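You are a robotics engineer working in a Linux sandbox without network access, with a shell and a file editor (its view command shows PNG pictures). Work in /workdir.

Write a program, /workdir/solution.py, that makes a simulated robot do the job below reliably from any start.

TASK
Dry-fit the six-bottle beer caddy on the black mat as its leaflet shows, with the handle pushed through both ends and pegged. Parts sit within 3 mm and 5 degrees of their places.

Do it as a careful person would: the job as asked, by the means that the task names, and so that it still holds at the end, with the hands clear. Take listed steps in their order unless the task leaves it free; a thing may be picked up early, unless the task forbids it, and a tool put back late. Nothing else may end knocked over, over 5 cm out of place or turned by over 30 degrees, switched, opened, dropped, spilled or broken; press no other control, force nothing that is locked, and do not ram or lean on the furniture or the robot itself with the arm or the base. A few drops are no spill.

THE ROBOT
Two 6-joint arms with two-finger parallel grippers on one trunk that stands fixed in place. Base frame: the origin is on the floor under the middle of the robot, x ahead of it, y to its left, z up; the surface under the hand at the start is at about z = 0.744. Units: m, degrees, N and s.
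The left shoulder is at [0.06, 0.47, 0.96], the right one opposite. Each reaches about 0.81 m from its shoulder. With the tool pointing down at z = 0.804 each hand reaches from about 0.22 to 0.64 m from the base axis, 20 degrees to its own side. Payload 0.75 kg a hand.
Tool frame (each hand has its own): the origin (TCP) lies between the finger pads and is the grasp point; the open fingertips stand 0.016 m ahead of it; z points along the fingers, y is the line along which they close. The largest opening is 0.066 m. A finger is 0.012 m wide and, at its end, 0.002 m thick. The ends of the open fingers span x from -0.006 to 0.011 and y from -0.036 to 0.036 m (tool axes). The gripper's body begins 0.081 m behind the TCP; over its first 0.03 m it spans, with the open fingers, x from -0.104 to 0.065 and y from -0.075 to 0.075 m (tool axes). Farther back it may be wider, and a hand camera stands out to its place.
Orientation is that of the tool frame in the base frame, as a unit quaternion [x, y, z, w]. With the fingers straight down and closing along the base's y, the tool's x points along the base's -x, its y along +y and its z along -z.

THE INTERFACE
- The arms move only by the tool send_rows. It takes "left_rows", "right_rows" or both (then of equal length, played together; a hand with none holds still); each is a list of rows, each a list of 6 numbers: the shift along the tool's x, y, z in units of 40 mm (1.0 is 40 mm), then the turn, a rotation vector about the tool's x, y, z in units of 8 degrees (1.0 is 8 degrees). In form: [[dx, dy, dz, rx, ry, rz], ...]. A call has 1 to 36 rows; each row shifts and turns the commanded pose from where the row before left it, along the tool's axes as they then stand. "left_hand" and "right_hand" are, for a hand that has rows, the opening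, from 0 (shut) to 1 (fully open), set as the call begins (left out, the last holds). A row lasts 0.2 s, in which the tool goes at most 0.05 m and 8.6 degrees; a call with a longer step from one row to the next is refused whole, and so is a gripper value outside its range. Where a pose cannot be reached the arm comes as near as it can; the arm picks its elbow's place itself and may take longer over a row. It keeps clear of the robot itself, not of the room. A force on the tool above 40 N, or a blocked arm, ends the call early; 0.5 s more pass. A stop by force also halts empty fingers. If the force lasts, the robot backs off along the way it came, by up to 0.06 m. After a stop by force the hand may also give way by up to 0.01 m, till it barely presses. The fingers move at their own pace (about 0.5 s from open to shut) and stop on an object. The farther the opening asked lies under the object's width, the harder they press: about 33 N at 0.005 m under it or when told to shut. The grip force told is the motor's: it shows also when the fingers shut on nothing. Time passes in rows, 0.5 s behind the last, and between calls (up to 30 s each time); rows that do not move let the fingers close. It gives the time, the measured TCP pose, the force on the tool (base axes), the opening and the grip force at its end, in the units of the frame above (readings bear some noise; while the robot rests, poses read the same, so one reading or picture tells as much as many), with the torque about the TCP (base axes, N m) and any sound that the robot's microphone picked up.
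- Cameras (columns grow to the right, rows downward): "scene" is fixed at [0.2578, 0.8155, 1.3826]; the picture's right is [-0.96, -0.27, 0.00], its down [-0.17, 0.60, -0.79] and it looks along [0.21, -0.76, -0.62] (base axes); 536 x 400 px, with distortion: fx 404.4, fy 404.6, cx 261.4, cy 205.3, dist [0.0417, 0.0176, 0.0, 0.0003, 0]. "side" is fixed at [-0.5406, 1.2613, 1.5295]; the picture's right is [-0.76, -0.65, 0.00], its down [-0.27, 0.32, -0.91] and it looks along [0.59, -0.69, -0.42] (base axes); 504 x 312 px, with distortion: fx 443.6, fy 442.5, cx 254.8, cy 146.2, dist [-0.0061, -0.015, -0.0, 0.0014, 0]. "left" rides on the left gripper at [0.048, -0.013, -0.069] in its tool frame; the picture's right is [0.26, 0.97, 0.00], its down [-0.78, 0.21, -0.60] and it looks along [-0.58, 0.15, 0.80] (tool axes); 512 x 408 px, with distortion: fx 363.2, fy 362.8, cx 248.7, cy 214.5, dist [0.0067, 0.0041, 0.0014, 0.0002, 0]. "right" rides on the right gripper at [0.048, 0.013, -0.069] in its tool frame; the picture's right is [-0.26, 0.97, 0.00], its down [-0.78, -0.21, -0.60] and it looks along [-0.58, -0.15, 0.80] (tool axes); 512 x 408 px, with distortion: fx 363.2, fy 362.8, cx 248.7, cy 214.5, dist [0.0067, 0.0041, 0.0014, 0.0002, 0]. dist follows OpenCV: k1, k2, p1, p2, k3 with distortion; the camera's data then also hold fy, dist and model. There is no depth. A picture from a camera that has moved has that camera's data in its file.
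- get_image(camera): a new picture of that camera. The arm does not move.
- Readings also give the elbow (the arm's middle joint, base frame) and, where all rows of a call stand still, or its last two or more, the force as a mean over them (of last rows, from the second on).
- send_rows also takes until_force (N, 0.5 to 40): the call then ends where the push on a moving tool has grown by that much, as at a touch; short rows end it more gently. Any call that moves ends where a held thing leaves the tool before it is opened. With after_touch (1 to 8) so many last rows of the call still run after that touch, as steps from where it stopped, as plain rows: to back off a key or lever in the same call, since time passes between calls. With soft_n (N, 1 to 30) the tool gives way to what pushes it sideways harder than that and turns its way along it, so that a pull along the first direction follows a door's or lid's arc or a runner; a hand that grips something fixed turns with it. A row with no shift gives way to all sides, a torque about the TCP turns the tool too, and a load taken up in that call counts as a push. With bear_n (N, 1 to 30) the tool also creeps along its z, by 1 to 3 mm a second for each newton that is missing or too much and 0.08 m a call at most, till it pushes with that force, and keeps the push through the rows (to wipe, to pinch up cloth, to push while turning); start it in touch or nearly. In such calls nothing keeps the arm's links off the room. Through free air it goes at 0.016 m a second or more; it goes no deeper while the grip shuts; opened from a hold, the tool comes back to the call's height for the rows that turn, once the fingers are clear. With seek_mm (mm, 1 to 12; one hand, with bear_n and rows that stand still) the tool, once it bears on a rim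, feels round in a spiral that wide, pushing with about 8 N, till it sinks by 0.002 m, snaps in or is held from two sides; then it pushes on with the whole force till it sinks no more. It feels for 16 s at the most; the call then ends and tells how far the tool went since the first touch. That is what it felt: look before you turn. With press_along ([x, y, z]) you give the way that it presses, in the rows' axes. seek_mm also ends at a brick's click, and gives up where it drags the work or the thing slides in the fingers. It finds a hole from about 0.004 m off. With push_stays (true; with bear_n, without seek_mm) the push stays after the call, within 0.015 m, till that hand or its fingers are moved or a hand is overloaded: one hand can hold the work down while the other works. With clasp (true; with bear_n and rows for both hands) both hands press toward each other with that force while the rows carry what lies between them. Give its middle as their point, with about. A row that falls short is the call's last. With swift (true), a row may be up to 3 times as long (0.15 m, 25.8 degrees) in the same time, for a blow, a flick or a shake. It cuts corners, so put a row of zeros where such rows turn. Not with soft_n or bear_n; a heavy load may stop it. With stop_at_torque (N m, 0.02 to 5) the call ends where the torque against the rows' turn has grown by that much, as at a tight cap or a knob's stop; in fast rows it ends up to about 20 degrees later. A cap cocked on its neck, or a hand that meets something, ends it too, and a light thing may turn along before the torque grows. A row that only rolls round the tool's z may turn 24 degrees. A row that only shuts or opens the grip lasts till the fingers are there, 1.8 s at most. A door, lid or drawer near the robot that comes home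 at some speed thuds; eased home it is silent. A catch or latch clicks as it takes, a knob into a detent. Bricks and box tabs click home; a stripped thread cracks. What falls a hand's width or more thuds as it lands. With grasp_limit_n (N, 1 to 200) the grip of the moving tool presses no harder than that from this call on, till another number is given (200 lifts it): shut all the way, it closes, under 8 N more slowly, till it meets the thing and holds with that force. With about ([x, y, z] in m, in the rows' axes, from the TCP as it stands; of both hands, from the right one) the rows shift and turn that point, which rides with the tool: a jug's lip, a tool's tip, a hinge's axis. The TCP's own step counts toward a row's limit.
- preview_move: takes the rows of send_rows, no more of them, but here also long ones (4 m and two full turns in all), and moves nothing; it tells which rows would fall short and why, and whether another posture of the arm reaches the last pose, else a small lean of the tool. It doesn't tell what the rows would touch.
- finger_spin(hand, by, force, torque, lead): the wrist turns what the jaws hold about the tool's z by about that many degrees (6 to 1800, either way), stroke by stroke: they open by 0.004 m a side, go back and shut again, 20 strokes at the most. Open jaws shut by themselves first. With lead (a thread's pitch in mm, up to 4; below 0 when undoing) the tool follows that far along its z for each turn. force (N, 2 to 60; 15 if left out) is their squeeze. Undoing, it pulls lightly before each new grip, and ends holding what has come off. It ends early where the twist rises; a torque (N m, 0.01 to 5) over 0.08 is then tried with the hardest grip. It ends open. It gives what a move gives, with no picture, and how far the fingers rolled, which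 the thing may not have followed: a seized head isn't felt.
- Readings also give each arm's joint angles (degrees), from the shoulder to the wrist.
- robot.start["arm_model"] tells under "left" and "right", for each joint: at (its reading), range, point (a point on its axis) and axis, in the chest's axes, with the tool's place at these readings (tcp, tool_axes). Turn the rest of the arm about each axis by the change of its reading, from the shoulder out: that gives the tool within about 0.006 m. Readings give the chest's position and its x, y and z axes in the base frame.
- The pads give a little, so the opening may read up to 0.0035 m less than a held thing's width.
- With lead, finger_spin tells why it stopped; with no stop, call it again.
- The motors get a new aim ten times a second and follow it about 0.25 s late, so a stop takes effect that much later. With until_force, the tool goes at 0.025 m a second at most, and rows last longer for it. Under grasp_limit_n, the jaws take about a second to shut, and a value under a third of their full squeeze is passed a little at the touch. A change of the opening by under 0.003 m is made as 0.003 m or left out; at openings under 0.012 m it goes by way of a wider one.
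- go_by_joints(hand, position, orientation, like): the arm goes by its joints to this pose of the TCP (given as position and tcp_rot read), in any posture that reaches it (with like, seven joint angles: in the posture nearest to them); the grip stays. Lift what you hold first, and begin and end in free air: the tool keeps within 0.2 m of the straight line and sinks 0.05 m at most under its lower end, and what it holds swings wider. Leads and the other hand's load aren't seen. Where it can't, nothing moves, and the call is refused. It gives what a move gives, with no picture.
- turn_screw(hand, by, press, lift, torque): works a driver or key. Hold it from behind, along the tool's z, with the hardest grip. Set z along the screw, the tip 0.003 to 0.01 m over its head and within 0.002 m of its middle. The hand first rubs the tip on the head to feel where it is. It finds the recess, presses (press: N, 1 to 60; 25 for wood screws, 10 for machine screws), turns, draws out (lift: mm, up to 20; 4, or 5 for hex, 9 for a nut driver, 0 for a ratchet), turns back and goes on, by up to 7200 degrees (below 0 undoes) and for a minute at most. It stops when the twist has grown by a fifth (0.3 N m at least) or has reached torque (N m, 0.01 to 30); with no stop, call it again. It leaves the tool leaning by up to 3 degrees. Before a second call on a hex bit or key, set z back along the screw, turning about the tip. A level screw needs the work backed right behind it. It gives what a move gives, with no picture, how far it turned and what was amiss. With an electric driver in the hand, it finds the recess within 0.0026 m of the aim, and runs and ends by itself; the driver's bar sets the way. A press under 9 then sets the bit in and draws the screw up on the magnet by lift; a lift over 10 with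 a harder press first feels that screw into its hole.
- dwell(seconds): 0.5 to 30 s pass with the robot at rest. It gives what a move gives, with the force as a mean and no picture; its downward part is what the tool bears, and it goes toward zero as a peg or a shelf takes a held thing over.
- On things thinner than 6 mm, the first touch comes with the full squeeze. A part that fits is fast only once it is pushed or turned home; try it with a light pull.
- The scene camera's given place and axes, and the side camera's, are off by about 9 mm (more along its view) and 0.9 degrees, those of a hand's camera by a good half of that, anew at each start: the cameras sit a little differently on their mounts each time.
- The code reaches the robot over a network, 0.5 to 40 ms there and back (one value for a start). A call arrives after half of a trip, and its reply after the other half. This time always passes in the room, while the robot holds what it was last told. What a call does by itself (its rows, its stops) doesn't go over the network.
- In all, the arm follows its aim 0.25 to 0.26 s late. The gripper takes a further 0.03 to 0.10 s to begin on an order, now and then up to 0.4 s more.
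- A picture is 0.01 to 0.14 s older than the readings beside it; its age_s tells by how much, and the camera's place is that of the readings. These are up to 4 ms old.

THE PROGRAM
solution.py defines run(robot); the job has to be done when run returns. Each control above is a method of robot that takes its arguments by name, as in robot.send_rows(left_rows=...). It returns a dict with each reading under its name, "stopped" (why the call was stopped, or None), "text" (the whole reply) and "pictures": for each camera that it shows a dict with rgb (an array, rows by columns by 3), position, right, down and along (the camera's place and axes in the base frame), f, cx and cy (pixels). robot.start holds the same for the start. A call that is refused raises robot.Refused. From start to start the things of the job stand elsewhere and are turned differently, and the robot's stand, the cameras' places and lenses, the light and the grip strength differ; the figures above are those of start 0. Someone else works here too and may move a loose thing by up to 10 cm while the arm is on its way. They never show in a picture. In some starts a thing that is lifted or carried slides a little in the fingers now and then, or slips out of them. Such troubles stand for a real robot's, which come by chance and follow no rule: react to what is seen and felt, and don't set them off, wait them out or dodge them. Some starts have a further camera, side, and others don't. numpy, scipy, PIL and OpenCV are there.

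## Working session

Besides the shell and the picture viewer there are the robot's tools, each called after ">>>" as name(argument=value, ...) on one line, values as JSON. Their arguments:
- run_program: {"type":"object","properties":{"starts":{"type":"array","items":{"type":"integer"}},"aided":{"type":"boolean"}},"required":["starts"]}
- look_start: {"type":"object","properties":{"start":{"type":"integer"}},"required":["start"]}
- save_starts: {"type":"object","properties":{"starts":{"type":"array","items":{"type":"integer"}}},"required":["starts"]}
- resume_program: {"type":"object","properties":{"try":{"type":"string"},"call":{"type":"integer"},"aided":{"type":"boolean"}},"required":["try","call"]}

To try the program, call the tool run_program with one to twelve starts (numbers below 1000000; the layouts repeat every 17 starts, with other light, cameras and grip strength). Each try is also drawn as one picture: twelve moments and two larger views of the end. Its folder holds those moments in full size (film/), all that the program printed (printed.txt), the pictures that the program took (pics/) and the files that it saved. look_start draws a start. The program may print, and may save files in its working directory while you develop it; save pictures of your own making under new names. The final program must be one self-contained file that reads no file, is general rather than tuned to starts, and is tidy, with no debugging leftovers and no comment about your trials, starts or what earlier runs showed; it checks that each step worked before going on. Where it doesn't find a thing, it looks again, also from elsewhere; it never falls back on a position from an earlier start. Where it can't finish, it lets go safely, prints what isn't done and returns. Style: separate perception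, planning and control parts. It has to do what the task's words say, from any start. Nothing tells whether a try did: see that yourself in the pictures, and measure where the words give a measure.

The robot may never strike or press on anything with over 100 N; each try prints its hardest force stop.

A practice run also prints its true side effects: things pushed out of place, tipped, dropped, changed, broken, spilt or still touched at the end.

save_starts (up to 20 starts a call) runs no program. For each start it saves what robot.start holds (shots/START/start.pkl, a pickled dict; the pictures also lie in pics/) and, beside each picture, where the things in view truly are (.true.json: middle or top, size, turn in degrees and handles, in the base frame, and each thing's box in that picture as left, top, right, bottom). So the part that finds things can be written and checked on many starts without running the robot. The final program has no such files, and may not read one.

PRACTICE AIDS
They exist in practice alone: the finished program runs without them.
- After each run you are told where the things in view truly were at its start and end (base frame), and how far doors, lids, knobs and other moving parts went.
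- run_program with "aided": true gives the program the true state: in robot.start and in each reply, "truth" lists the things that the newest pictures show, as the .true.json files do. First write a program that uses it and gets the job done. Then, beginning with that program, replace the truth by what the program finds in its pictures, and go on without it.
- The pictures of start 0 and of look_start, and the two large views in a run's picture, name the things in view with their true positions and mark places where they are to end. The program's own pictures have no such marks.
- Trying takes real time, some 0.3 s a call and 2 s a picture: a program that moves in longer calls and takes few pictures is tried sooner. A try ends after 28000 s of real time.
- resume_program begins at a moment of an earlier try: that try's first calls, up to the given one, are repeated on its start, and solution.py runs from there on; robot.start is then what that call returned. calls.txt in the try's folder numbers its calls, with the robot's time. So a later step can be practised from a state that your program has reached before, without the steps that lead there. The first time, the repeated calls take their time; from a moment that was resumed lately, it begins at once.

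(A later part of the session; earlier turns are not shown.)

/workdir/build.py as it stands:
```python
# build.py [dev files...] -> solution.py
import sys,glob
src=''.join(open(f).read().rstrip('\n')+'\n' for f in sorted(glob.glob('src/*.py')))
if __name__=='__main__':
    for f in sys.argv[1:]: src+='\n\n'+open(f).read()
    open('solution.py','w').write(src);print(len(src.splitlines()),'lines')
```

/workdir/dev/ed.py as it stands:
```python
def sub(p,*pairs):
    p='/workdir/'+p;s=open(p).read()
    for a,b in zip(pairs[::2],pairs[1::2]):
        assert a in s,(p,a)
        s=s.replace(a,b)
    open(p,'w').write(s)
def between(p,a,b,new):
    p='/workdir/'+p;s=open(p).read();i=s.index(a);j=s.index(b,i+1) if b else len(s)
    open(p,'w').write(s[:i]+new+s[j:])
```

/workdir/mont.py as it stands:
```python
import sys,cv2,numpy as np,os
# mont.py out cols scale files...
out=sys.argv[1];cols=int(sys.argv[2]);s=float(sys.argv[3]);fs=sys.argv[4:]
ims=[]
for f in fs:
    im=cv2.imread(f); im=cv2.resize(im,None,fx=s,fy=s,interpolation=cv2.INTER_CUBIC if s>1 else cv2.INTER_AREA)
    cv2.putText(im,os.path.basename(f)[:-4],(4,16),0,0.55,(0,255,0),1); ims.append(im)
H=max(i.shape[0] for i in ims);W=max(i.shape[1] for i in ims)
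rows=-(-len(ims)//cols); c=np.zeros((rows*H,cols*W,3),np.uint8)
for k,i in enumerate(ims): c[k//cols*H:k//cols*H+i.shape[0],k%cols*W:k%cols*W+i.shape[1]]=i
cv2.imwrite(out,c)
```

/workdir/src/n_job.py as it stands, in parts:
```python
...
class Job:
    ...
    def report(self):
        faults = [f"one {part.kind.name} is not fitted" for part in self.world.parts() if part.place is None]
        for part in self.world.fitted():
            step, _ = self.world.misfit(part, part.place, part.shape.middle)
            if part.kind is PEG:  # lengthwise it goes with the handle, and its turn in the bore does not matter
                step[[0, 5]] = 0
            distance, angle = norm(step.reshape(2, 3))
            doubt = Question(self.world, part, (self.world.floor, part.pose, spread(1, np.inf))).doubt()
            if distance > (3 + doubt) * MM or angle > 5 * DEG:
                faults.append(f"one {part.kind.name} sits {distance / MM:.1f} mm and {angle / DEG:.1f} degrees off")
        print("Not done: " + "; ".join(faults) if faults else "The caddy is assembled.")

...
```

View /workdir/v/m260.png

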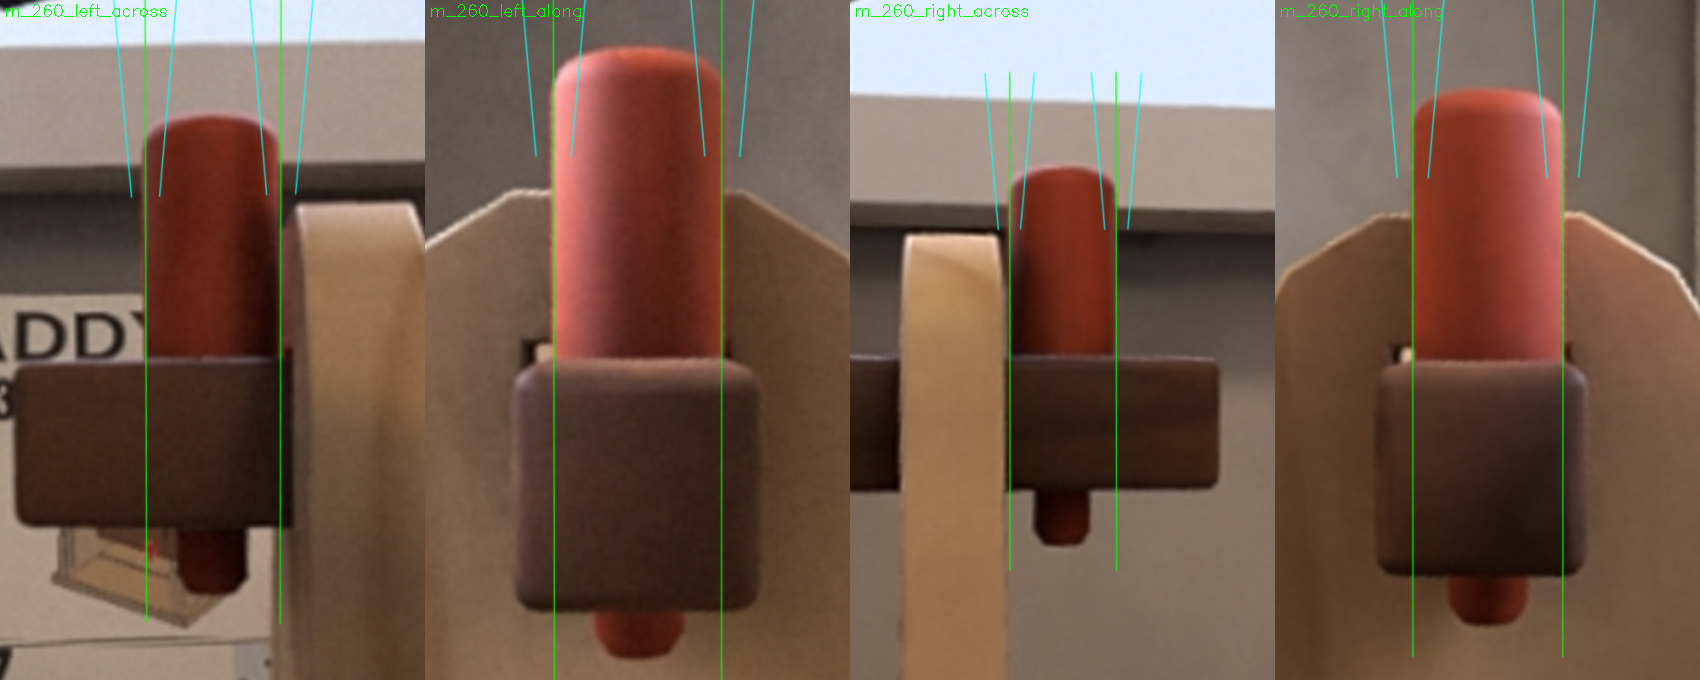

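>>> resume_program(try="068_start255", call=750)

```text
start 255: the program ran to its end; ended at 1409 s after 17 calls; force stops 0; side effects: none; picture: runs/071_start255/film.png
truly, at the start (base frame, m): caddy floor middle [0.552, -0.002, 0.751], turned -90.0 degrees; end panel middle [0.505, -0.332, 0.874], turned 0.0 degrees; pale slat middle [0.419, 0.395, 0.763], turned 0.0 degrees; red slat middle [0.419, 0.226, 0.763], turned 0.0 degrees; pale slat middle [0.419, 0.311, 0.763], turned 0.0 degrees; top rail middle [0.35, -0.002, 0.757], turned -90.0 degrees; short divider middle [0.505, -0.207, 0.781], turned 0.0 degrees; handle peg middle [0.581, 0.373, 0.77], turned -92.0 degrees; end panel middle [0.505, -0.396, 0.874], turned 0.0 degrees; pale slat middle [0.413, 0.436, 0.753], turned -4.0 degrees; red slat middle [0.419, 0.185, 0.763], turned 0.0 degrees; pale slat middle [0.419, 0.269, 0.763], turned 0.0 degrees; top rail middle [0.412, -0.002, 0.757], turned -90.0 degrees; short divider middle [0.505, -0.267, 0.781], turned 0.0 degrees; handle peg middle [0.586, 0.175, 0.77], turned 101.0 degrees; long divider middle [0.335, -0.293, 0.786], turned -90.0 degrees
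truly, at the end (base frame, m): caddy floor middle [0.551, -0.003, 0.751], turned -94.0 degrees; end panel middle [0.543, -0.115, 0.872], turned -4.0 degrees; pale slat middle [0.475, 0.003, 0.837], turned 86.0 degrees; red slat middle [0.475, 0.003, 0.811], turned 86.0 degrees; pale slat middle [0.475, 0.002, 0.785], turned 86.0 degrees; top rail middle [0.467, 0.003, 0.855], turned -94.0 degrees; short divider middle [0.548, -0.038, 0.795], turned -4.0 degrees; handle peg middle [0.541, -0.13, 0.984], turned -169.0 degrees; end panel middle [0.559, 0.109, 0.872], turned 176.0 degrees; pale slat middle [0.627, -0.008, 0.837], turned -94.0 degrees; red slat middle [0.627, -0.008, 0.811], turned 86.0 degrees; pale slat middle [0.627, -0.008, 0.785], turned -94.0 degrees; top rail middle [0.635, -0.009, 0.855], turned -94.0 degrees; short divider middle [0.553, 0.033, 0.795], turned -4.0 degrees; handle peg middle [0.559, 0.123, 0.984], turned 87.0 degrees; long divider middle [0.55, -0.002, 0.792], turned 86.0 degrees
right along off axis 3 deg dist 0.11
right across off axis 1 deg dist 0.14
left along off axis 2 deg dist 0.11
left across off axis 3 deg dist 0.14
```

```bash
cd /workdir; python3 mont.py v/m255.png 4 0.7 v/m_255_*.png; python3 build.py; md5sum solution.py; grep -h "END peg" runs/06[4-7]_*/{log,printed}.txt 2>/dev/null | cut -c1-110 | head -50; ls runs/067_start241 | head -20
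```

```text
3576 lines
dd2dfb7cb21bb219b9f1740490b302b3  solution.py
 721  1554 END peg0 [-1.5  1.9  0.4 -0.6  0.1  0. ] trust [1.53 3.  ]
 721  1554 END peg1 [-0.   1.5  1.2 -4.5  0.1  0. ] trust [3. 3.]
 747  1430 END peg0 [-0.1  0.9  0.1  0.9  0.1 -0. ] trust [2.52 3.  ]
 747  1430 END peg1 [ 0.1  0.5  0.1 -0.9  0.  -0. ] trust [3. 3.]
 715  1513 END peg0 [ 0.9  1.2 -0.1 -2.2  0.4 -0.1] trust [2.56 3.  ]
 715  1513 END peg1 [ 0.2 -0.4  0.6 -0.2 -0.3 -0. ] trust [3. 3.]
 803  1590 END peg0 [ 1.8 -0.4  0.4 -2.3 -0.  -0. ] trust [3. 3.]
 803  1590 END peg1 [ 1.4  0.6 -0.9 -4.8  0.6 -0. ] trust [2.52 3.  ]
 726  1426 END peg0 [ 1.2  0.5  0.5 -0.8  0.4 -0. ] trust [3. 3.]
 726  1426 END peg1 [ 0.4 -0.1 -0.1  2.  -0.1  0. ] trust [3. 3.]
 779  1561 END peg0 [-1.1 -0.3 -0.4 -1.8 -0.4  0. ] trust [3. 3.]
 779  1561 END peg1 [-0.   1.4 -0.3 -0.4 -0.1  0. ] trust [3. 3.]
 824  1817 END peg0 [-0.1 -0.7 -0.1 -1.1 -0.2 -0. ] trust [3. 3.]
 824  1817 END peg1 [ 0.1  0.4  0.3  1.5 -0.4  0. ] trust [3. 3.]
 652  1443 END peg0 [ 0.7  0.6  0.8 -1.8 -0.3  0.1] trust [3. 3.]
 652  1443 END peg1 [ 2.2  0.9 -2.   0.4 -1.  -0. ] trust [3. 3.]
 877  1685 END peg0 [ 2.3  1.  -1.5 -0.5 -0.   0. ] trust [1.97 3.  ]
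 877  1685 END peg1 [ 0.5 -1.   1.1 -0.5  0.2  0. ] trust [3. 3.]
 773  1423 END peg0 [ 0.4  0.6  0.5 -3.4  0.1  0. ] trust [2.21 3.  ]
 773  1423 END peg1 [-0.2  0.3 -0.3  1.2 -0.1 -0. ] trust [3. 3.]
 762  1442 END peg0 [0.3 0.7 0.9 0.1 0.3 0. ] trust [3. 3.]
 762  1442 END peg1 [ 0.6 -0.7  1.8 -5.  -0.8  0.2] trust [0.5 0.5]
 815  1428 END peg0 [ 2.   0.9 -0.   0.7 -0.1  0. ] trust [3. 3.]
 815  1428 END peg1 [ 0.3  1.7 -1.2 -0.2 -0.2 -0. ] trust [3. 3.]
 792  1429 END peg0 [ 0.5  0.5 -0.1  0.  -0.2  0. ] trust [3. 3.]
 792  1429 END peg1 [-0.8 -2.3  1.8  1.7 -0.8 -0.5] trust [3. 3.]
 874  1479 END peg0 [ 1.6  1.3 -0.3  4.4 -0.   0. ] trust [2.39 3.  ]
 874  1479 END peg1 [-0.7 -0.2  0.9 -4.5  0.5 -0. ] trust [3. 3.]
 696  1351 END peg0 [ 1.4  0.2 -0.  -0.8  0.4 -0. ] trust [3. 3.]
 696  1351 END peg1 [ 0.6 -1.7  0.3 -8.2  3.4 -0.4] trust [3. 3.]
 722  1297 END peg0 [ 1.2  0.2  0.3 -0.7  0.  -0. ] trust [3. 3.]
 722  1297 END peg1 [ 1.  -0.2  0.2 -2.   0.5 -0. ] trust [3. 3.]
 692  1238 END peg0 [-2.2 -0.2  0.4  1.8  0.1 -0. ] trust [1.87 3.  ]
 692  1238 END peg1 [-0.7 -0.6  1.  -3.9  0.1 -0. ] trust [3. 3.]
 710  1364 END peg0 [ 0.7 -0.2  0.8 -3.3  0.1  0. ] trust [2.66 3.  ]
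 710  1364 END peg1 [-0.5 -0.4  0.  -1.1  0.1  0. ] trust [3. 3.]
 819  1570 END peg0 [ 0.2 -0.4  0.9 -0.7 -0.1  0.1] trust [3. 3.]
 819  1570 END peg1 [ 0.9 -0.2  0.8  1.2 -2.8 -0. ] trust [2.94 2.98]
 696  1400 END peg0 [-0.2  1.3 -0.6 -1.1 -0.1 -0. ] trust [1.84 3.  ]
 696  1400 END peg1 [ 0.6  0.4  1.1  0.7 -0.1 -0. ] trust [3. 3.]
 756  1480 END peg0 [-0.2  0.7 -0.6  0.4  0.1  0. ] trust [2.21 3.  ]
 756  1480 END peg1 [-0.2 -0.1  0.  -1.5 -0.4 -0. ] trust [3. 3.]
 727  1339 END peg0 [0.4 0.1 0.2 0.1 0.  0. ] trust [2.44 1.65]
 727  1339 END peg1 [ 1.1 -0.3  0.1 -1.3 -0.3  0. ] trust [3. 3.]
 709  1278 END peg0 [-1.   0.7 -0.3  1.  -0.2  0. ] trust [2.37 3.  ]
 709  1278 END peg1 [ 0.1  0.  -0.3  0.4 -0.3 -0. ] trust [3. 3.]
 760  1403 END peg0 [ 1.3  0.4  1.3 -0.1 -0.3  0. ] trust [2.87 3.  ]
 760  1403 END peg1 [-1.1  0.4  0.9 -0.7 -0.1 -0.1] trust [3. 3.]
 694  1359 END peg0 [ 2.3  0.1 -0.3 -0.3 -0.1  0. ] trust [3. 3.]
 694  1359 END peg1 [ 1.4  0.4 -1.8 -8.1 -0.7 -0.6] trust [3. 3.]
calls.txt
ck
film
film.png
joints.pkl
log.txt
ov
pics
printed.txt
solution.py
st
```

View /workdir/v/m255.png

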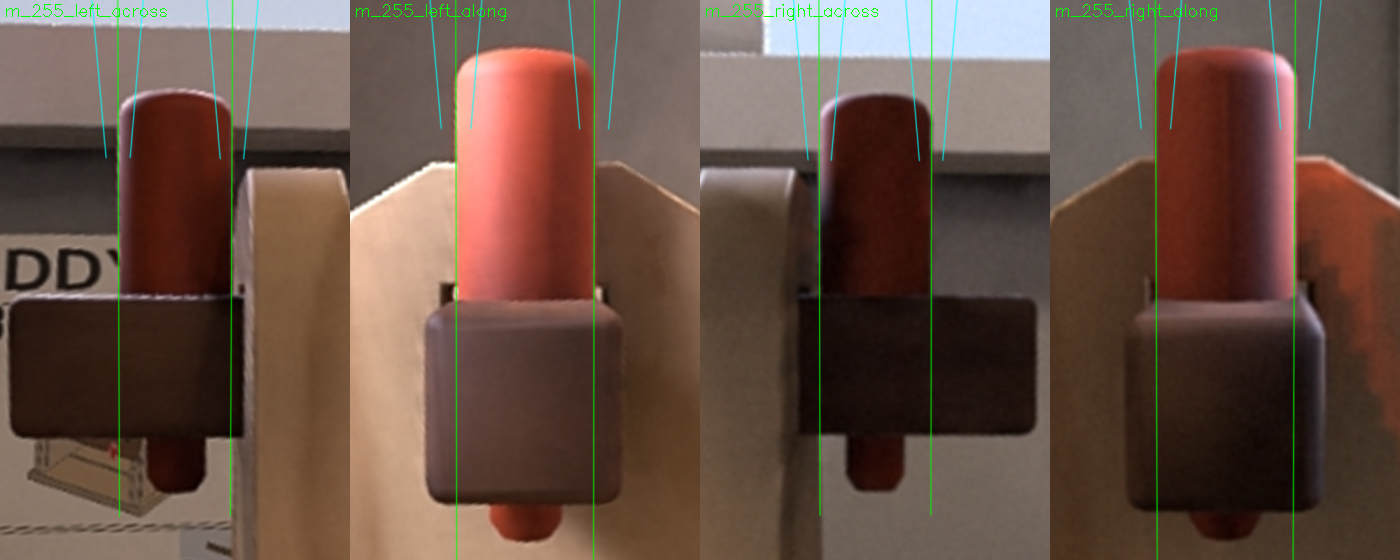

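```bash
cd /workdir; python3 - <<'EOF'
exec(open('dev/ed.py').read())
sub('src/n_job.py',"""# lengthwise it goes with the handle, and its turn in the bore does not matter
                step[[0, 5]] = 0""","""# lengthwise it goes with the handle, and the bore holds it upright
                step[0] = step[3:] = 0""")
EOF
echo "dict()" > dev/cfg; python3 build.py && python3 -c "import solution" && md5sum solution.py && sed -n '/def report/,/print(/p' solution.py; rm -rf src_bak_ctx21; cp -r src src_bak_ctx21
```

```text
3576 lines
39dc9e3579153bc9bffc1369489be0a9  solution.py
    def report(self):
        faults = [f"one {part.kind.name} is not fitted" for part in self.world.parts() if part.place is None]
        for part in self.world.fitted():
            step, _ = self.world.misfit(part, part.place, part.shape.middle)
            if part.kind is PEG:  # lengthwise it goes with the handle, and the bore holds it upright
                step[0] = step[3:] = 0
            distance, angle = norm(step.reshape(2, 3))
            doubt = Question(self.world, part, (self.world.floor, part.pose, spread(1, np.inf))).doubt()
            if distance > (3 + doubt) * MM or angle > 5 * DEG:
                faults.append(f"one {part.kind.name} sits {distance / MM:.1f} mm and {angle / DEG:.1f} degrees off")
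        print("Not done: " + "; ".join(faults) if faults else "The caddy is assembled.")
```

>>> run_program(starts=[262,263,264,265,266,267,268,269,270,271])

```text
start 262: the program ran to its end; ended at 3234 s after 1165 calls; force stops 1, the hardest at 40 N; side effects: none; picture: runs/072_start262/film.png
truly, at the start (base frame, m): caddy floor middle [0.552, -0.002, 0.751], turned -90.0 degrees; end panel middle [0.505, -0.332, 0.874], turned 0.0 degrees; pale slat middle [0.419, 0.395, 0.763], turned 0.0 degrees; red slat middle [0.419, 0.226, 0.763], turned 0.0 degrees; pale slat middle [0.419, 0.311, 0.763], turned 0.0 degrees; top rail middle [0.35, -0.002, 0.757], turned -90.0 degrees; short divider middle [0.505, -0.207, 0.781], turned 0.0 degrees; handle peg middle [0.588, 0.36, 0.77], turned -61.0 degrees; end panel middle [0.505, -0.396, 0.874], turned 0.0 degrees; pale slat middle [0.419, 0.353, 0.763], turned 0.0 degrees; red slat middle [0.419, 0.185, 0.763], turned 0.0 degrees; pale slat middle [0.419, 0.269, 0.763], turned 0.0 degrees; top rail middle [0.412, -0.002, 0.757], turned -90.0 degrees; short divider middle [0.505, -0.267, 0.781], turned 0.0 degrees; handle peg middle [0.635, 0.262, 0.766], turned -172.0 degrees; long divider middle [0.335, -0.293, 0.786], turned -90.0 degrees
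truly, at the end (base frame, m): caddy floor middle [0.634, -0.031, 0.752], turned -59.0 degrees; end panel middle [0.693, -0.125, 0.873], turned 31.0 degrees; pale slat middle [0.569, -0.069, 0.839], turned 121.0 degrees; red slat middle [0.699, 0.01, 0.811], turned 121.0 degrees; pale slat middle [0.569, -0.069, 0.787], turned 121.0 degrees; top rail middle [0.563, -0.073, 0.858], turned -59.0 degrees; short divider middle [0.653, -0.06, 0.796], turned 31.0 degrees; handle peg middle [0.588, 0.36, 0.77], turned -61.0 degrees; end panel middle [0.577, 0.066, 0.873], turned -149.0 degrees; pale slat middle [0.699, 0.01, 0.837], turned 121.0 degrees; red slat middle [0.569, -0.069, 0.813], turned -59.0 degrees; pale slat middle [0.699, 0.01, 0.785], turned 121.0 degrees; top rail middle [0.708, 0.014, 0.856], turned -59.0 degrees; short divider middle [0.615, 0.001, 0.796], turned 31.0 degrees; handle peg middle [0.635, 0.262, 0.766], turned -172.0 degrees; long divider middle [0.634, -0.029, 0.793], turned 121.0 degrees
Trouble: the end panel does not go in
Trouble: the red slat slipped out of the left hand
Trouble: the pale slat slipped out of the left hand
Trouble: the handle is not where it was
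Trouble: the right hand is not where it was sent
Trouble: no handle was found
Trouble: no handle was found
Trouble: no handle was found
Trouble: no handle was found
Trouble: the right arm was stopped: stopped in row 5 (right hand): the force on the tool passed its limit at 40 N (the readings are from after the stop); the commanded pose is now the measured one
Trouble: no handle was found
Trouble: no handle was found
Trouble: no handle was found
Trouble: no handle was found
Trouble: no handle was found
Trouble: no handle was found
Trouble: no handle was found
Giving up: too many tries have failed
Not done: one handle is not fitted; one peg is not fitted; one peg is not fitted; one end panel sits 10.6 mm and 5.0 degrees off; one end panel sits 7.2 mm and 2.9 degrees off; one long divider sits 6.4 mm and 10.4 degrees off

start 263: the program ran to its end; ended at 1399 s after 757 calls; force stops 0; side effects: none; picture: runs/072_start263/film.png
truly, at the start (base frame, m): caddy floor middle [0.552, -0.002, 0.751], turned -90.0 degrees; end panel middle [0.505, -0.332, 0.874], turned 0.0 degrees; pale slat middle [0.419, 0.395, 0.763], turned 0.0 degrees; red slat middle [0.419, 0.227, 0.763], turned 0.0 degrees; pale slat middle [0.419, 0.311, 0.763], turned 0.0 degrees; top rail middle [0.35, -0.002, 0.757], turned -90.0 degrees; short divider middle [0.505, -0.207, 0.781], turned 0.0 degrees; handle peg middle [0.465, 0.165, 0.765], turned -91.0 degrees; end panel middle [0.505, -0.395, 0.874], turned 0.0 degrees; pale slat middle [0.419, 0.353, 0.763], turned 0.0 degrees; red slat middle [0.419, 0.185, 0.763], turned 0.0 degrees; pale slat middle [0.419, 0.269, 0.763], turned 0.0 degrees; top rail middle [0.41, -0.004, 0.757], turned -91.0 degrees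; short divider middle [0.505, -0.267, 0.781], turned 0.0 degrees; handle peg middle [0.594, 0.373, 0.77], turned 114.0 degrees; long divider middle [0.335, -0.292, 0.786], turned -90.0 degrees
truly, at the end (base frame, m): caddy floor middle [0.551, -0.003, 0.751], turned -94.0 degrees; end panel middle [0.543, -0.114, 0.872], turned -4.0 degrees; pale slat middle [0.475, 0.003, 0.837], turned 86.0 degrees; red slat middle [0.627, -0.007, 0.811], turned 86.0 degrees; pale slat middle [0.475, 0.002, 0.785], turned 86.0 degrees; top rail middle [0.467, 0.003, 0.855], turned -94.0 degrees; short divider middle [0.548, -0.038, 0.795], turned -4.0 degrees; handle peg middle [0.543, -0.132, 0.984], turned 142.0 degrees; end panel middle [0.558, 0.109, 0.872], turned 176.0 degrees; pale slat middle [0.627, -0.007, 0.837], turned 86.0 degrees; red slat middle [0.475, 0.002, 0.811], turned -94.0 degrees; pale slat middle [0.627, -0.008, 0.785], turned 86.0 degrees; top rail middle [0.635, -0.008, 0.855], turned -94.0 degrees; short divider middle [0.553, 0.033, 0.795], turned -3.0 degrees; handle peg middle [0.56, 0.123, 0.984], turned 73.0 degrees; long divider middle [0.551, -0.002, 0.792], turned 86.0 degrees
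The caddy is assembled.

start 264: the program ran to its end; ended at 1386 s after 760 calls; force stops 0; side effects: none; picture: runs/072_start264/film.png
truly, at the start (base frame, m): caddy floor middle [0.552, -0.002, 0.751], turned -90.0 degrees; end panel middle [0.505, -0.332, 0.874], turned 0.0 degrees; pale slat middle [0.419, 0.395, 0.763], turned 0.0 degrees; red slat middle [0.419, 0.226, 0.763], turned 0.0 degrees; pale slat middle [0.419, 0.311, 0.763], turned 0.0 degrees; top rail middle [0.35, -0.002, 0.757], turned -90.0 degrees; short divider middle [0.505, -0.207, 0.781], turned 0.0 degrees; handle peg middle [0.584, 0.298, 0.772], turned 129.0 degrees; end panel middle [0.505, -0.396, 0.874], turned 0.0 degrees; pale slat middle [0.419, 0.353, 0.763], turned 0.0 degrees; red slat middle [0.481, 0.159, 0.754], turned 180.0 degrees; pale slat middle [0.419, 0.269, 0.763], turned 0.0 degrees; top rail middle [0.412, -0.002, 0.757], turned -90.0 degrees; short divider middle [0.505, -0.267, 0.781], turned 0.0 degrees; handle peg middle [0.265, 0.201, 0.766], turned -52.0 degrees; long divider middle [0.335, -0.293, 0.786], turned -90.0 degrees
truly, at the end (base frame, m): caddy floor middle [0.552, -0.004, 0.751], turned -94.0 degrees; end panel middle [0.544, -0.116, 0.872], turned -4.0 degrees; pale slat middle [0.476, 0.002, 0.837], turned 86.0 degrees; red slat middle [0.476, 0.002, 0.811], turned 86.0 degrees; pale slat middle [0.476, 0.002, 0.785], turned 86.0 degrees; top rail middle [0.468, 0.002, 0.855], turned -94.0 degrees; short divider middle [0.549, -0.039, 0.795], turned -4.0 degrees; handle peg middle [0.56, 0.123, 0.984], turned 136.0 degrees; end panel middle [0.559, 0.108, 0.872], turned 176.0 degrees; pale slat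 middle [0.627, -0.008, 0.837], turned 86.0 degrees; red slat middle [0.627, -0.009, 0.811], turned -94.0 degrees; pale slat middle [0.627, -0.009, 0.785], turned 86.0 degrees; top rail middle [0.636, -0.01, 0.855], turned -94.0 degrees; short divider middle [0.554, 0.033, 0.795], turned -4.0 degrees; handle peg middle [0.543, -0.131, 0.984], turned -140.0 degrees; long divider middle [0.552, -0.003, 0.792], turned 86.0 degrees
Trouble: the end panel does not go in
The caddy is assembled.

start 265: the program ran to its end; ended at 1498 s after 801 calls; force stops 0; side effects: none; picture: runs/072_start265/film.png
truly, at the start (base frame, m): caddy floor middle [0.552, -0.002, 0.751], turned -90.0 degrees; end panel middle [0.505, -0.332, 0.874], turned 0.0 degrees; pale slat middle [0.419, 0.395, 0.763], turned 0.0 degrees; red slat middle [0.419, 0.227, 0.763], turned 0.0 degrees; pale slat middle [0.419, 0.311, 0.763], turned 0.0 degrees; top rail middle [0.347, -0.002, 0.757], turned -90.0 degrees; short divider middle [0.505, -0.207, 0.781], turned 0.0 degrees; handle peg middle [0.522, 0.423, 0.766], turned 19.0 degrees; end panel middle [0.505, -0.395, 0.874], turned 0.0 degrees; pale slat middle [0.419, 0.353, 0.763], turned 0.0 degrees; red slat middle [0.419, 0.185, 0.763], turned 0.0 degrees; pale slat middle [0.419, 0.269, 0.763], turned 0.0 degrees; top rail middle [0.406, 0.002, 0.757], turned -85.0 degrees; short divider middle [0.505, -0.267, 0.781], turned 0.0 degrees; handle peg middle [0.639, 0.206, 0.766], turned -126.0 degrees; long divider middle [0.335, -0.292, 0.786], turned -90.0 degrees
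truly, at the end (base frame, m): caddy floor middle [0.551, -0.004, 0.751], turned -94.0 degrees; end panel middle [0.544, -0.116, 0.872], turned -4.0 degrees; pale slat middle [0.475, 0.002, 0.837], turned -94.0 degrees; red slat middle [0.475, 0.002, 0.811], turned 86.0 degrees; pale slat middle [0.475, 0.001, 0.785], turned 86.0 degrees; top rail middle [0.467, 0.002, 0.856], turned -94.0 degrees; short divider middle [0.549, -0.039, 0.795], turned -4.0 degrees; handle peg middle [0.559, 0.123, 0.985], turned -93.0 degrees; end panel middle [0.558, 0.109, 0.872], turned 176.0 degrees; pale slat middle [0.627, -0.008, 0.837], turned 86.0 degrees; red slat middle [0.627, -0.008, 0.811], turned 86.0 degrees; pale slat middle [0.627, -0.008, 0.785], turned 86.0 degrees; top rail middle [0.635, -0.009, 0.856], turned -94.0 degrees; short divider middle [0.553, 0.033, 0.795], turned -4.0 degrees; handle peg middle [0.543, -0.131, 0.984], turned 114.0 degrees; long divider middle [0.551, -0.003, 0.792], turned 86.0 degrees
The caddy is assembled.

start 266: the program ran to its end; ended at 1643 s after 819 calls; force stops 0; side effects: none; picture: runs/072_start266/film.png
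truly, at the start (base frame, m): caddy floor middle [0.552, -0.102, 0.751], turned -90.0 degrees; end panel middle [0.505, -0.432, 0.874], turned 0.0 degrees; pale slat middle [0.419, 0.295, 0.763], turned 0.0 degrees; red slat middle [0.419, 0.127, 0.763], turned 0.0 degrees; pale slat middle [0.419, 0.211, 0.763], turned 0.0 degrees; top rail middle [0.35, -0.102, 0.757], turned -90.0 degrees; short divider middle [0.505, -0.307, 0.781], turned 0.0 degrees; handle peg middle [0.6, 0.2, 0.77], turned -99.0 degrees; end panel middle [0.505, -0.496, 0.874], turned 0.0 degrees; pale slat middle [0.419, 0.253, 0.763], turned 0.0 degrees; red slat middle [0.419, 0.085, 0.763], turned 0.0 degrees; pale slat middle [0.419, 0.169, 0.763], turned 0.0 degrees; top rail middle [0.409, -0.102, 0.757], turned -93.0 degrees; short divider middle [0.505, -0.367, 0.781], turned 0.0 degrees; handle peg middle [0.477, 0.065, 0.765], turned -130.0 degrees; long divider middle [0.335, -0.393, 0.786], turned -90.0 degrees
truly, at the end (base frame, m): caddy floor middle [0.551, -0.104, 0.751], turned -94.0 degrees; end panel middle [0.543, -0.215, 0.872], turned -4.0 degrees; pale slat middle [0.475, -0.098, 0.837], turned 86.0 degrees; red slat middle [0.627, -0.108, 0.811], turned 86.0 degrees; pale slat middle [0.475, -0.098, 0.785], turned 86.0 degrees; top rail middle [0.467, -0.097, 0.855], turned 86.0 degrees; short divider middle [0.549, -0.139, 0.795], turned -4.0 degrees; handle peg middle [0.542, -0.229, 0.984], turned -39.0 degrees; end panel middle [0.559, 0.008, 0.872], turned 176.0 degrees; pale slat middle [0.627, -0.108, 0.837], turned 86.0 degrees; red slat middle [0.475, -0.098, 0.811], turned -94.0 degrees; pale slat middle [0.627, -0.109, 0.785], turned 86.0 degrees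; top rail middle [0.636, -0.109, 0.855], turned -94.0 degrees; short divider middle [0.554, -0.067, 0.795], turned -5.0 degrees; handle peg middle [0.56, 0.024, 0.984], turned 0.0 degrees; long divider middle [0.551, -0.103, 0.792], turned 86.0 degrees
Trouble: the peg cannot be fitted as it is now held
Trouble: the peg cannot be fitted as it is now held
Trouble: the peg cannot be fitted as it is now held
The caddy is assembled.

start 267: the program ran to its end; ended at 1413 s after 753 calls; force stops 0; side effects: none; picture: runs/072_start267/film.png
truly, at the start (base frame, m): caddy floor middle [0.546, -0.005, 0.751], turned -93.0 degrees; end panel middle [0.505, -0.332, 0.874], turned 0.0 degrees; pale slat middle [0.419, 0.395, 0.763], turned 0.0 degrees; red slat middle [0.419, 0.227, 0.763], turned 0.0 degrees; pale slat middle [0.381, 0.438, 0.753], turned 171.0 degrees; top rail middle [0.35, -0.002, 0.757], turned -90.0 degrees; short divider middle [0.505, -0.207, 0.781], turned 0.0 degrees; handle peg middle [0.543, 0.305, 0.77], turned 56.0 degrees; end panel middle [0.505, -0.395, 0.874], turned 0.0 degrees; pale slat middle [0.419, 0.353, 0.763], turned 0.0 degrees; red slat middle [0.419, 0.185, 0.763], turned 0.0 degrees; pale slat middle [0.419, 0.269, 0.763], turned 0.0 degrees; top rail middle [0.403, 0.003, 0.757], turned -90.0 degrees; short divider middle [0.505, -0.267, 0.781], turned 0.0 degrees; handle peg middle [0.661, 0.193, 0.766], turned 89.0 degrees; long divider middle [0.335, -0.292, 0.786], turned -90.0 degrees
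truly, at the end (base frame, m): caddy floor middle [0.551, -0.003, 0.751], turned -94.0 degrees; end panel middle [0.544, -0.115, 0.872], turned -4.0 degrees; pale slat middle [0.476, 0.003, 0.837], turned 86.0 degrees; red slat middle [0.476, 0.003, 0.811], turned 86.0 degrees; pale slat middle [0.476, 0.002, 0.785], turned -94.0 degrees; top rail middle [0.467, 0.003, 0.855], turned -94.0 degrees; short divider middle [0.549, -0.039, 0.795], turned -4.0 degrees; handle peg middle [0.544, -0.13, 0.984], turned -104.0 degrees; end panel middle [0.559, 0.109, 0.872], turned 176.0 degrees; pale slat middle [0.627, -0.008, 0.837], turned 86.0 degrees; red slat middle [0.627, -0.008, 0.811], turned 86.0 degrees; pale slat middle [0.627, -0.008, 0.785], turned 86.0 degrees; top rail middle [0.635, -0.008, 0.855], turned -94.0 degrees; short divider middle [0.554, 0.033, 0.795], turned 176.0 degrees; handle peg middle [0.56, 0.124, 0.984], turned 65.0 degrees; long divider middle [0.552, -0.002, 0.792], turned 86.0 degrees
Trouble: the pale slat slipped out of the left hand
Trouble: the peg is not where it was
The caddy is assembled.

start 268: the program ran to its end; ended at 1799 s after 1005 calls; force stops 0; side effects: none; picture: runs/072_start268/film.png
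truly, at the start (base frame, m): caddy floor middle [0.547, -0.004, 0.751], turned -94.0 degrees; end panel middle [0.505, -0.332, 0.874], turned 0.0 degrees; pale slat middle [0.539, 0.438, 0.748], turned -17.0 degrees; red slat middle [0.417, 0.227, 0.763], turned 0.0 degrees; pale slat middle [0.419, 0.311, 0.763], turned 0.0 degrees; top rail middle [0.35, -0.002, 0.757], turned -90.0 degrees; short divider middle [0.505, -0.207, 0.781], turned 0.0 degrees; handle peg middle [0.58, 0.33, 0.77], turned -52.0 degrees; end panel middle [0.505, -0.396, 0.874], turned 0.0 degrees; pale slat middle [0.419, 0.353, 0.763], turned 0.0 degrees; red slat middle [0.419, 0.185, 0.763], turned 0.0 degrees; pale slat middle [0.419, 0.269, 0.763], turned 0.0 degrees; top rail middle [0.402, 0.003, 0.757], turned -88.0 degrees; short divider middle [0.505, -0.267, 0.781], turned 0.0 degrees; handle peg middle [0.59, 0.212, 0.772], turned -90.0 degrees; long divider middle [0.335, -0.293, 0.786], turned -90.0 degrees
truly, at the end (base frame, m): caddy floor middle [0.553, -0.002, 0.751], turned -94.0 degrees; end panel middle [0.546, -0.114, 0.872], turned -4.0 degrees; pale slat middle [0.477, 0.003, 0.837], turned 86.0 degrees; red slat middle [0.477, 0.003, 0.811], turned 86.0 degrees; pale slat middle [0.477, 0.003, 0.785], turned 86.0 degrees; top rail middle [0.469, 0.004, 0.856], turned -94.0 degrees; short divider middle [0.55, -0.038, 0.795], turned -4.0 degrees; handle peg middle [0.544, -0.13, 0.984], turned -30.0 degrees; end panel middle [0.561, 0.11, 0.872], turned 176.0 degrees; pale slat middle [0.629, -0.007, 0.837], turned 86.0 degrees; red slat middle [0.629, -0.007, 0.811], turned 86.0 degrees; pale slat middle [0.629, -0.007, 0.785], turned 86.0 degrees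; top rail middle [0.637, -0.008, 0.856], turned -94.0 degrees; short divider middle [0.555, 0.033, 0.795], turned -4.0 degrees; handle peg middle [0.561, 0.126, 1.01], turned -20.0 degrees; long divider middle [0.553, -0.002, 0.792], turned 86.0 degrees
Trouble: the peg cannot be fitted as it is now held
Trouble: the handle does not sit in its place
Trouble: the peg or the caddy is not seen where it should be
Trouble: the peg does not go in
Trouble: the handle does not sit in its place
The caddy is assembled.

start 269: the program ran to its end; ended at 1520 s after 832 calls; force stops 0; side effects: none; picture: runs/072_start269/film.png
truly, at the start (base frame, m): caddy floor middle [0.552, 0.098, 0.751], turned -90.0 degrees; end panel middle [0.505, -0.232, 0.874], turned 0.0 degrees; pale slat middle [0.48, 0.547, 0.748], turned -155.0 degrees; red slat middle [0.419, 0.326, 0.763], turned 0.0 degrees; pale slat middle [0.419, 0.411, 0.763], turned 0.0 degrees; top rail middle [0.35, 0.098, 0.757], turned -90.0 degrees; short divider middle [0.505, -0.107, 0.781], turned 0.0 degrees; handle peg middle [0.408, 0.254, 0.766], turned -37.0 degrees; end panel middle [0.505, -0.296, 0.874], turned 0.0 degrees; pale slat middle [0.419, 0.452, 0.763], turned 0.0 degrees; red slat middle [0.419, 0.285, 0.763], turned 0.0 degrees; pale slat middle [0.419, 0.369, 0.763], turned 0.0 degrees; top rail middle [0.412, 0.098, 0.757], turned -90.0 degrees; short divider middle [0.505, -0.167, 0.781], turned 0.0 degrees; handle peg middle [0.331, 0.527, 0.766], turned 52.0 degrees; long divider middle [0.335, -0.193, 0.786], turned -90.0 degrees
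truly, at the end (base frame, m): caddy floor middle [0.55, 0.097, 0.751], turned -87.0 degrees; end panel middle [0.557, -0.015, 0.872], turned 3.0 degrees; pale slat middle [0.474, 0.092, 0.837], turned -87.0 degrees; red slat middle [0.474, 0.092, 0.811], turned -87.0 degrees; pale slat middle [0.474, 0.092, 0.785], turned -86.0 degrees; top rail middle [0.466, 0.092, 0.855], turned -87.0 degrees; short divider middle [0.553, 0.061, 0.795], turned 3.0 degrees; handle peg middle [0.558, -0.031, 0.984], turned -7.0 degrees; end panel middle [0.543, 0.209, 0.872], turned -177.0 degrees; pale slat middle [0.626, 0.101, 0.837], turned 93.0 degrees; red slat middle [0.626, 0.101, 0.811], turned -87.0 degrees; pale slat middle [0.626, 0.102, 0.785], turned -87.0 degrees; top rail middle [0.635, 0.102, 0.855], turned -87.0 degrees; short divider middle [0.549, 0.133, 0.795], turned 4.0 degrees; handle peg middle [0.542, 0.223, 0.984], turned 111.0 degrees; long divider middle [0.551, 0.096, 0.792], turned -87.0 degrees
Trouble: the handle or the caddy is not seen where it should be
The caddy is assembled.

start 270: the program ran to its end; ended at 1289 s after 689 calls; force stops 0; side effects: none; picture: runs/072_start270/film.png
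truly, at the start (base frame, m): caddy floor middle [0.552, -0.002, 0.751], turned -90.0 degrees; end panel middle [0.505, -0.332, 0.874], turned 0.0 degrees; pale slat middle [0.475, 0.446, 0.748], turned 17.0 degrees; red slat middle [0.419, 0.226, 0.763], turned 0.0 degrees; pale slat middle [0.419, 0.311, 0.763], turned 0.0 degrees; top rail middle [0.35, -0.002, 0.757], turned -90.0 degrees; short divider middle [0.505, -0.207, 0.781], turned 0.0 degrees; handle peg middle [0.34, 0.15, 0.766], turned -91.0 degrees; end panel middle [0.505, -0.396, 0.874], turned 0.0 degrees; pale slat middle [0.419, 0.353, 0.763], turned 0.0 degrees; red slat middle [0.419, 0.185, 0.763], turned 0.0 degrees; pale slat middle [0.419, 0.269, 0.763], turned 0.0 degrees; top rail middle [0.412, -0.002, 0.757], turned -90.0 degrees; short divider middle [0.505, -0.267, 0.781], turned 0.0 degrees; handle peg middle [0.665, 0.269, 0.766], turned 9.0 degrees; long divider middle [0.335, -0.293, 0.786], turned -90.0 degrees
truly, at the end (base frame, m): caddy floor middle [0.553, -0.002, 0.751], turned -94.0 degrees; end panel middle [0.546, -0.114, 0.872], turned -4.0 degrees; pale slat middle [0.477, 0.003, 0.837], turned 86.0 degrees; red slat middle [0.477, 0.003, 0.811], turned 87.0 degrees; pale slat middle [0.477, 0.003, 0.785], turned 87.0 degrees; top rail middle [0.469, 0.004, 0.855], turned -93.0 degrees; short divider middle [0.551, -0.038, 0.795], turned -4.0 degrees; handle peg middle [0.545, -0.13, 0.984], turned -87.0 degrees; end panel middle [0.56, 0.11, 0.872], turned 176.0 degrees; pale slat middle [0.628, -0.006, 0.837], turned 86.0 degrees; red slat middle [0.629, -0.006, 0.811], turned 87.0 degrees; pale slat middle [0.629, -0.007, 0.785], turned 87.0 degrees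; top rail middle [0.637, -0.007, 0.855], turned -93.0 degrees; short divider middle [0.556, 0.034, 0.795], turned 176.0 degrees; handle peg middle [0.561, 0.124, 0.984], turned -8.0 degrees; long divider middle [0.553, -0.002, 0.792], turned 86.0 degrees
The caddy is assembled.

start 271: the program ran to its end; ended at 1469 s after 788 calls; force stops 0; side effects: none; picture: runs/072_start271/film.png
truly, at the start (base frame, m): caddy floor middle [0.552, -0.002, 0.751], turned -90.0 degrees; end panel middle [0.505, -0.332, 0.874], turned 0.0 degrees; pale slat middle [0.419, 0.395, 0.763], turned 0.0 degrees; red slat middle [0.419, 0.227, 0.763], turned 0.0 degrees; pale slat middle [0.419, 0.311, 0.763], turned 0.0 degrees; top rail middle [0.35, -0.002, 0.757], turned -90.0 degrees; short divider middle [0.505, -0.207, 0.781], turned 0.0 degrees; handle peg middle [0.571, 0.341, 0.77], turned 0.0 degrees; end panel middle [0.505, -0.395, 0.874], turned 0.0 degrees; pale slat middle [0.419, 0.353, 0.763], turned 0.0 degrees; red slat middle [0.419, 0.185, 0.763], turned 0.0 degrees; pale slat middle [0.419, 0.269, 0.763], turned 0.0 degrees; top rail middle [0.412, -0.002, 0.757], turned -90.0 degrees; short divider middle [0.505, -0.267, 0.781], turned 0.0 degrees; handle peg middle [0.653, 0.21, 0.766], turned 96.0 degrees; long divider middle [0.335, -0.292, 0.786], turned -90.0 degrees
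truly, at the end (base frame, m): caddy floor middle [0.551, -0.001, 0.751], turned -93.0 degrees; end panel middle [0.544, -0.113, 0.872], turned -3.0 degrees; pale slat middle [0.475, 0.004, 0.837], turned 87.0 degrees; red slat middle [0.475, 0.004, 0.811], turned 87.0 degrees; pale slat middle [0.475, 0.004, 0.785], turned 87.0 degrees; top rail middle [0.466, 0.005, 0.855], turned -93.0 degrees; short divider middle [0.549, -0.037, 0.795], turned -4.0 degrees; handle peg middle [0.543, -0.127, 0.984], turned 27.0 degrees; end panel middle [0.557, 0.111, 0.872], turned 177.0 degrees; pale slat middle [0.627, -0.005, 0.837], turned -93.0 degrees; red slat middle [0.627, -0.005, 0.811], turned 87.0 degrees; pale slat middle [0.627, -0.005, 0.785], turned 87.0 degrees; top rail middle [0.635, -0.006, 0.855], turned -93.0 degrees; short divider middle [0.554, 0.036, 0.795], turned -4.0 degrees; handle peg middle [0.558, 0.127, 0.984], turned 41.0 degrees; long divider middle [0.551, 0.0, 0.792], turned -93.0 degrees
Trouble: the left hand is not where it was sent
Trouble: the pale slat slipped out of the left hand
The caddy is assembled.
```

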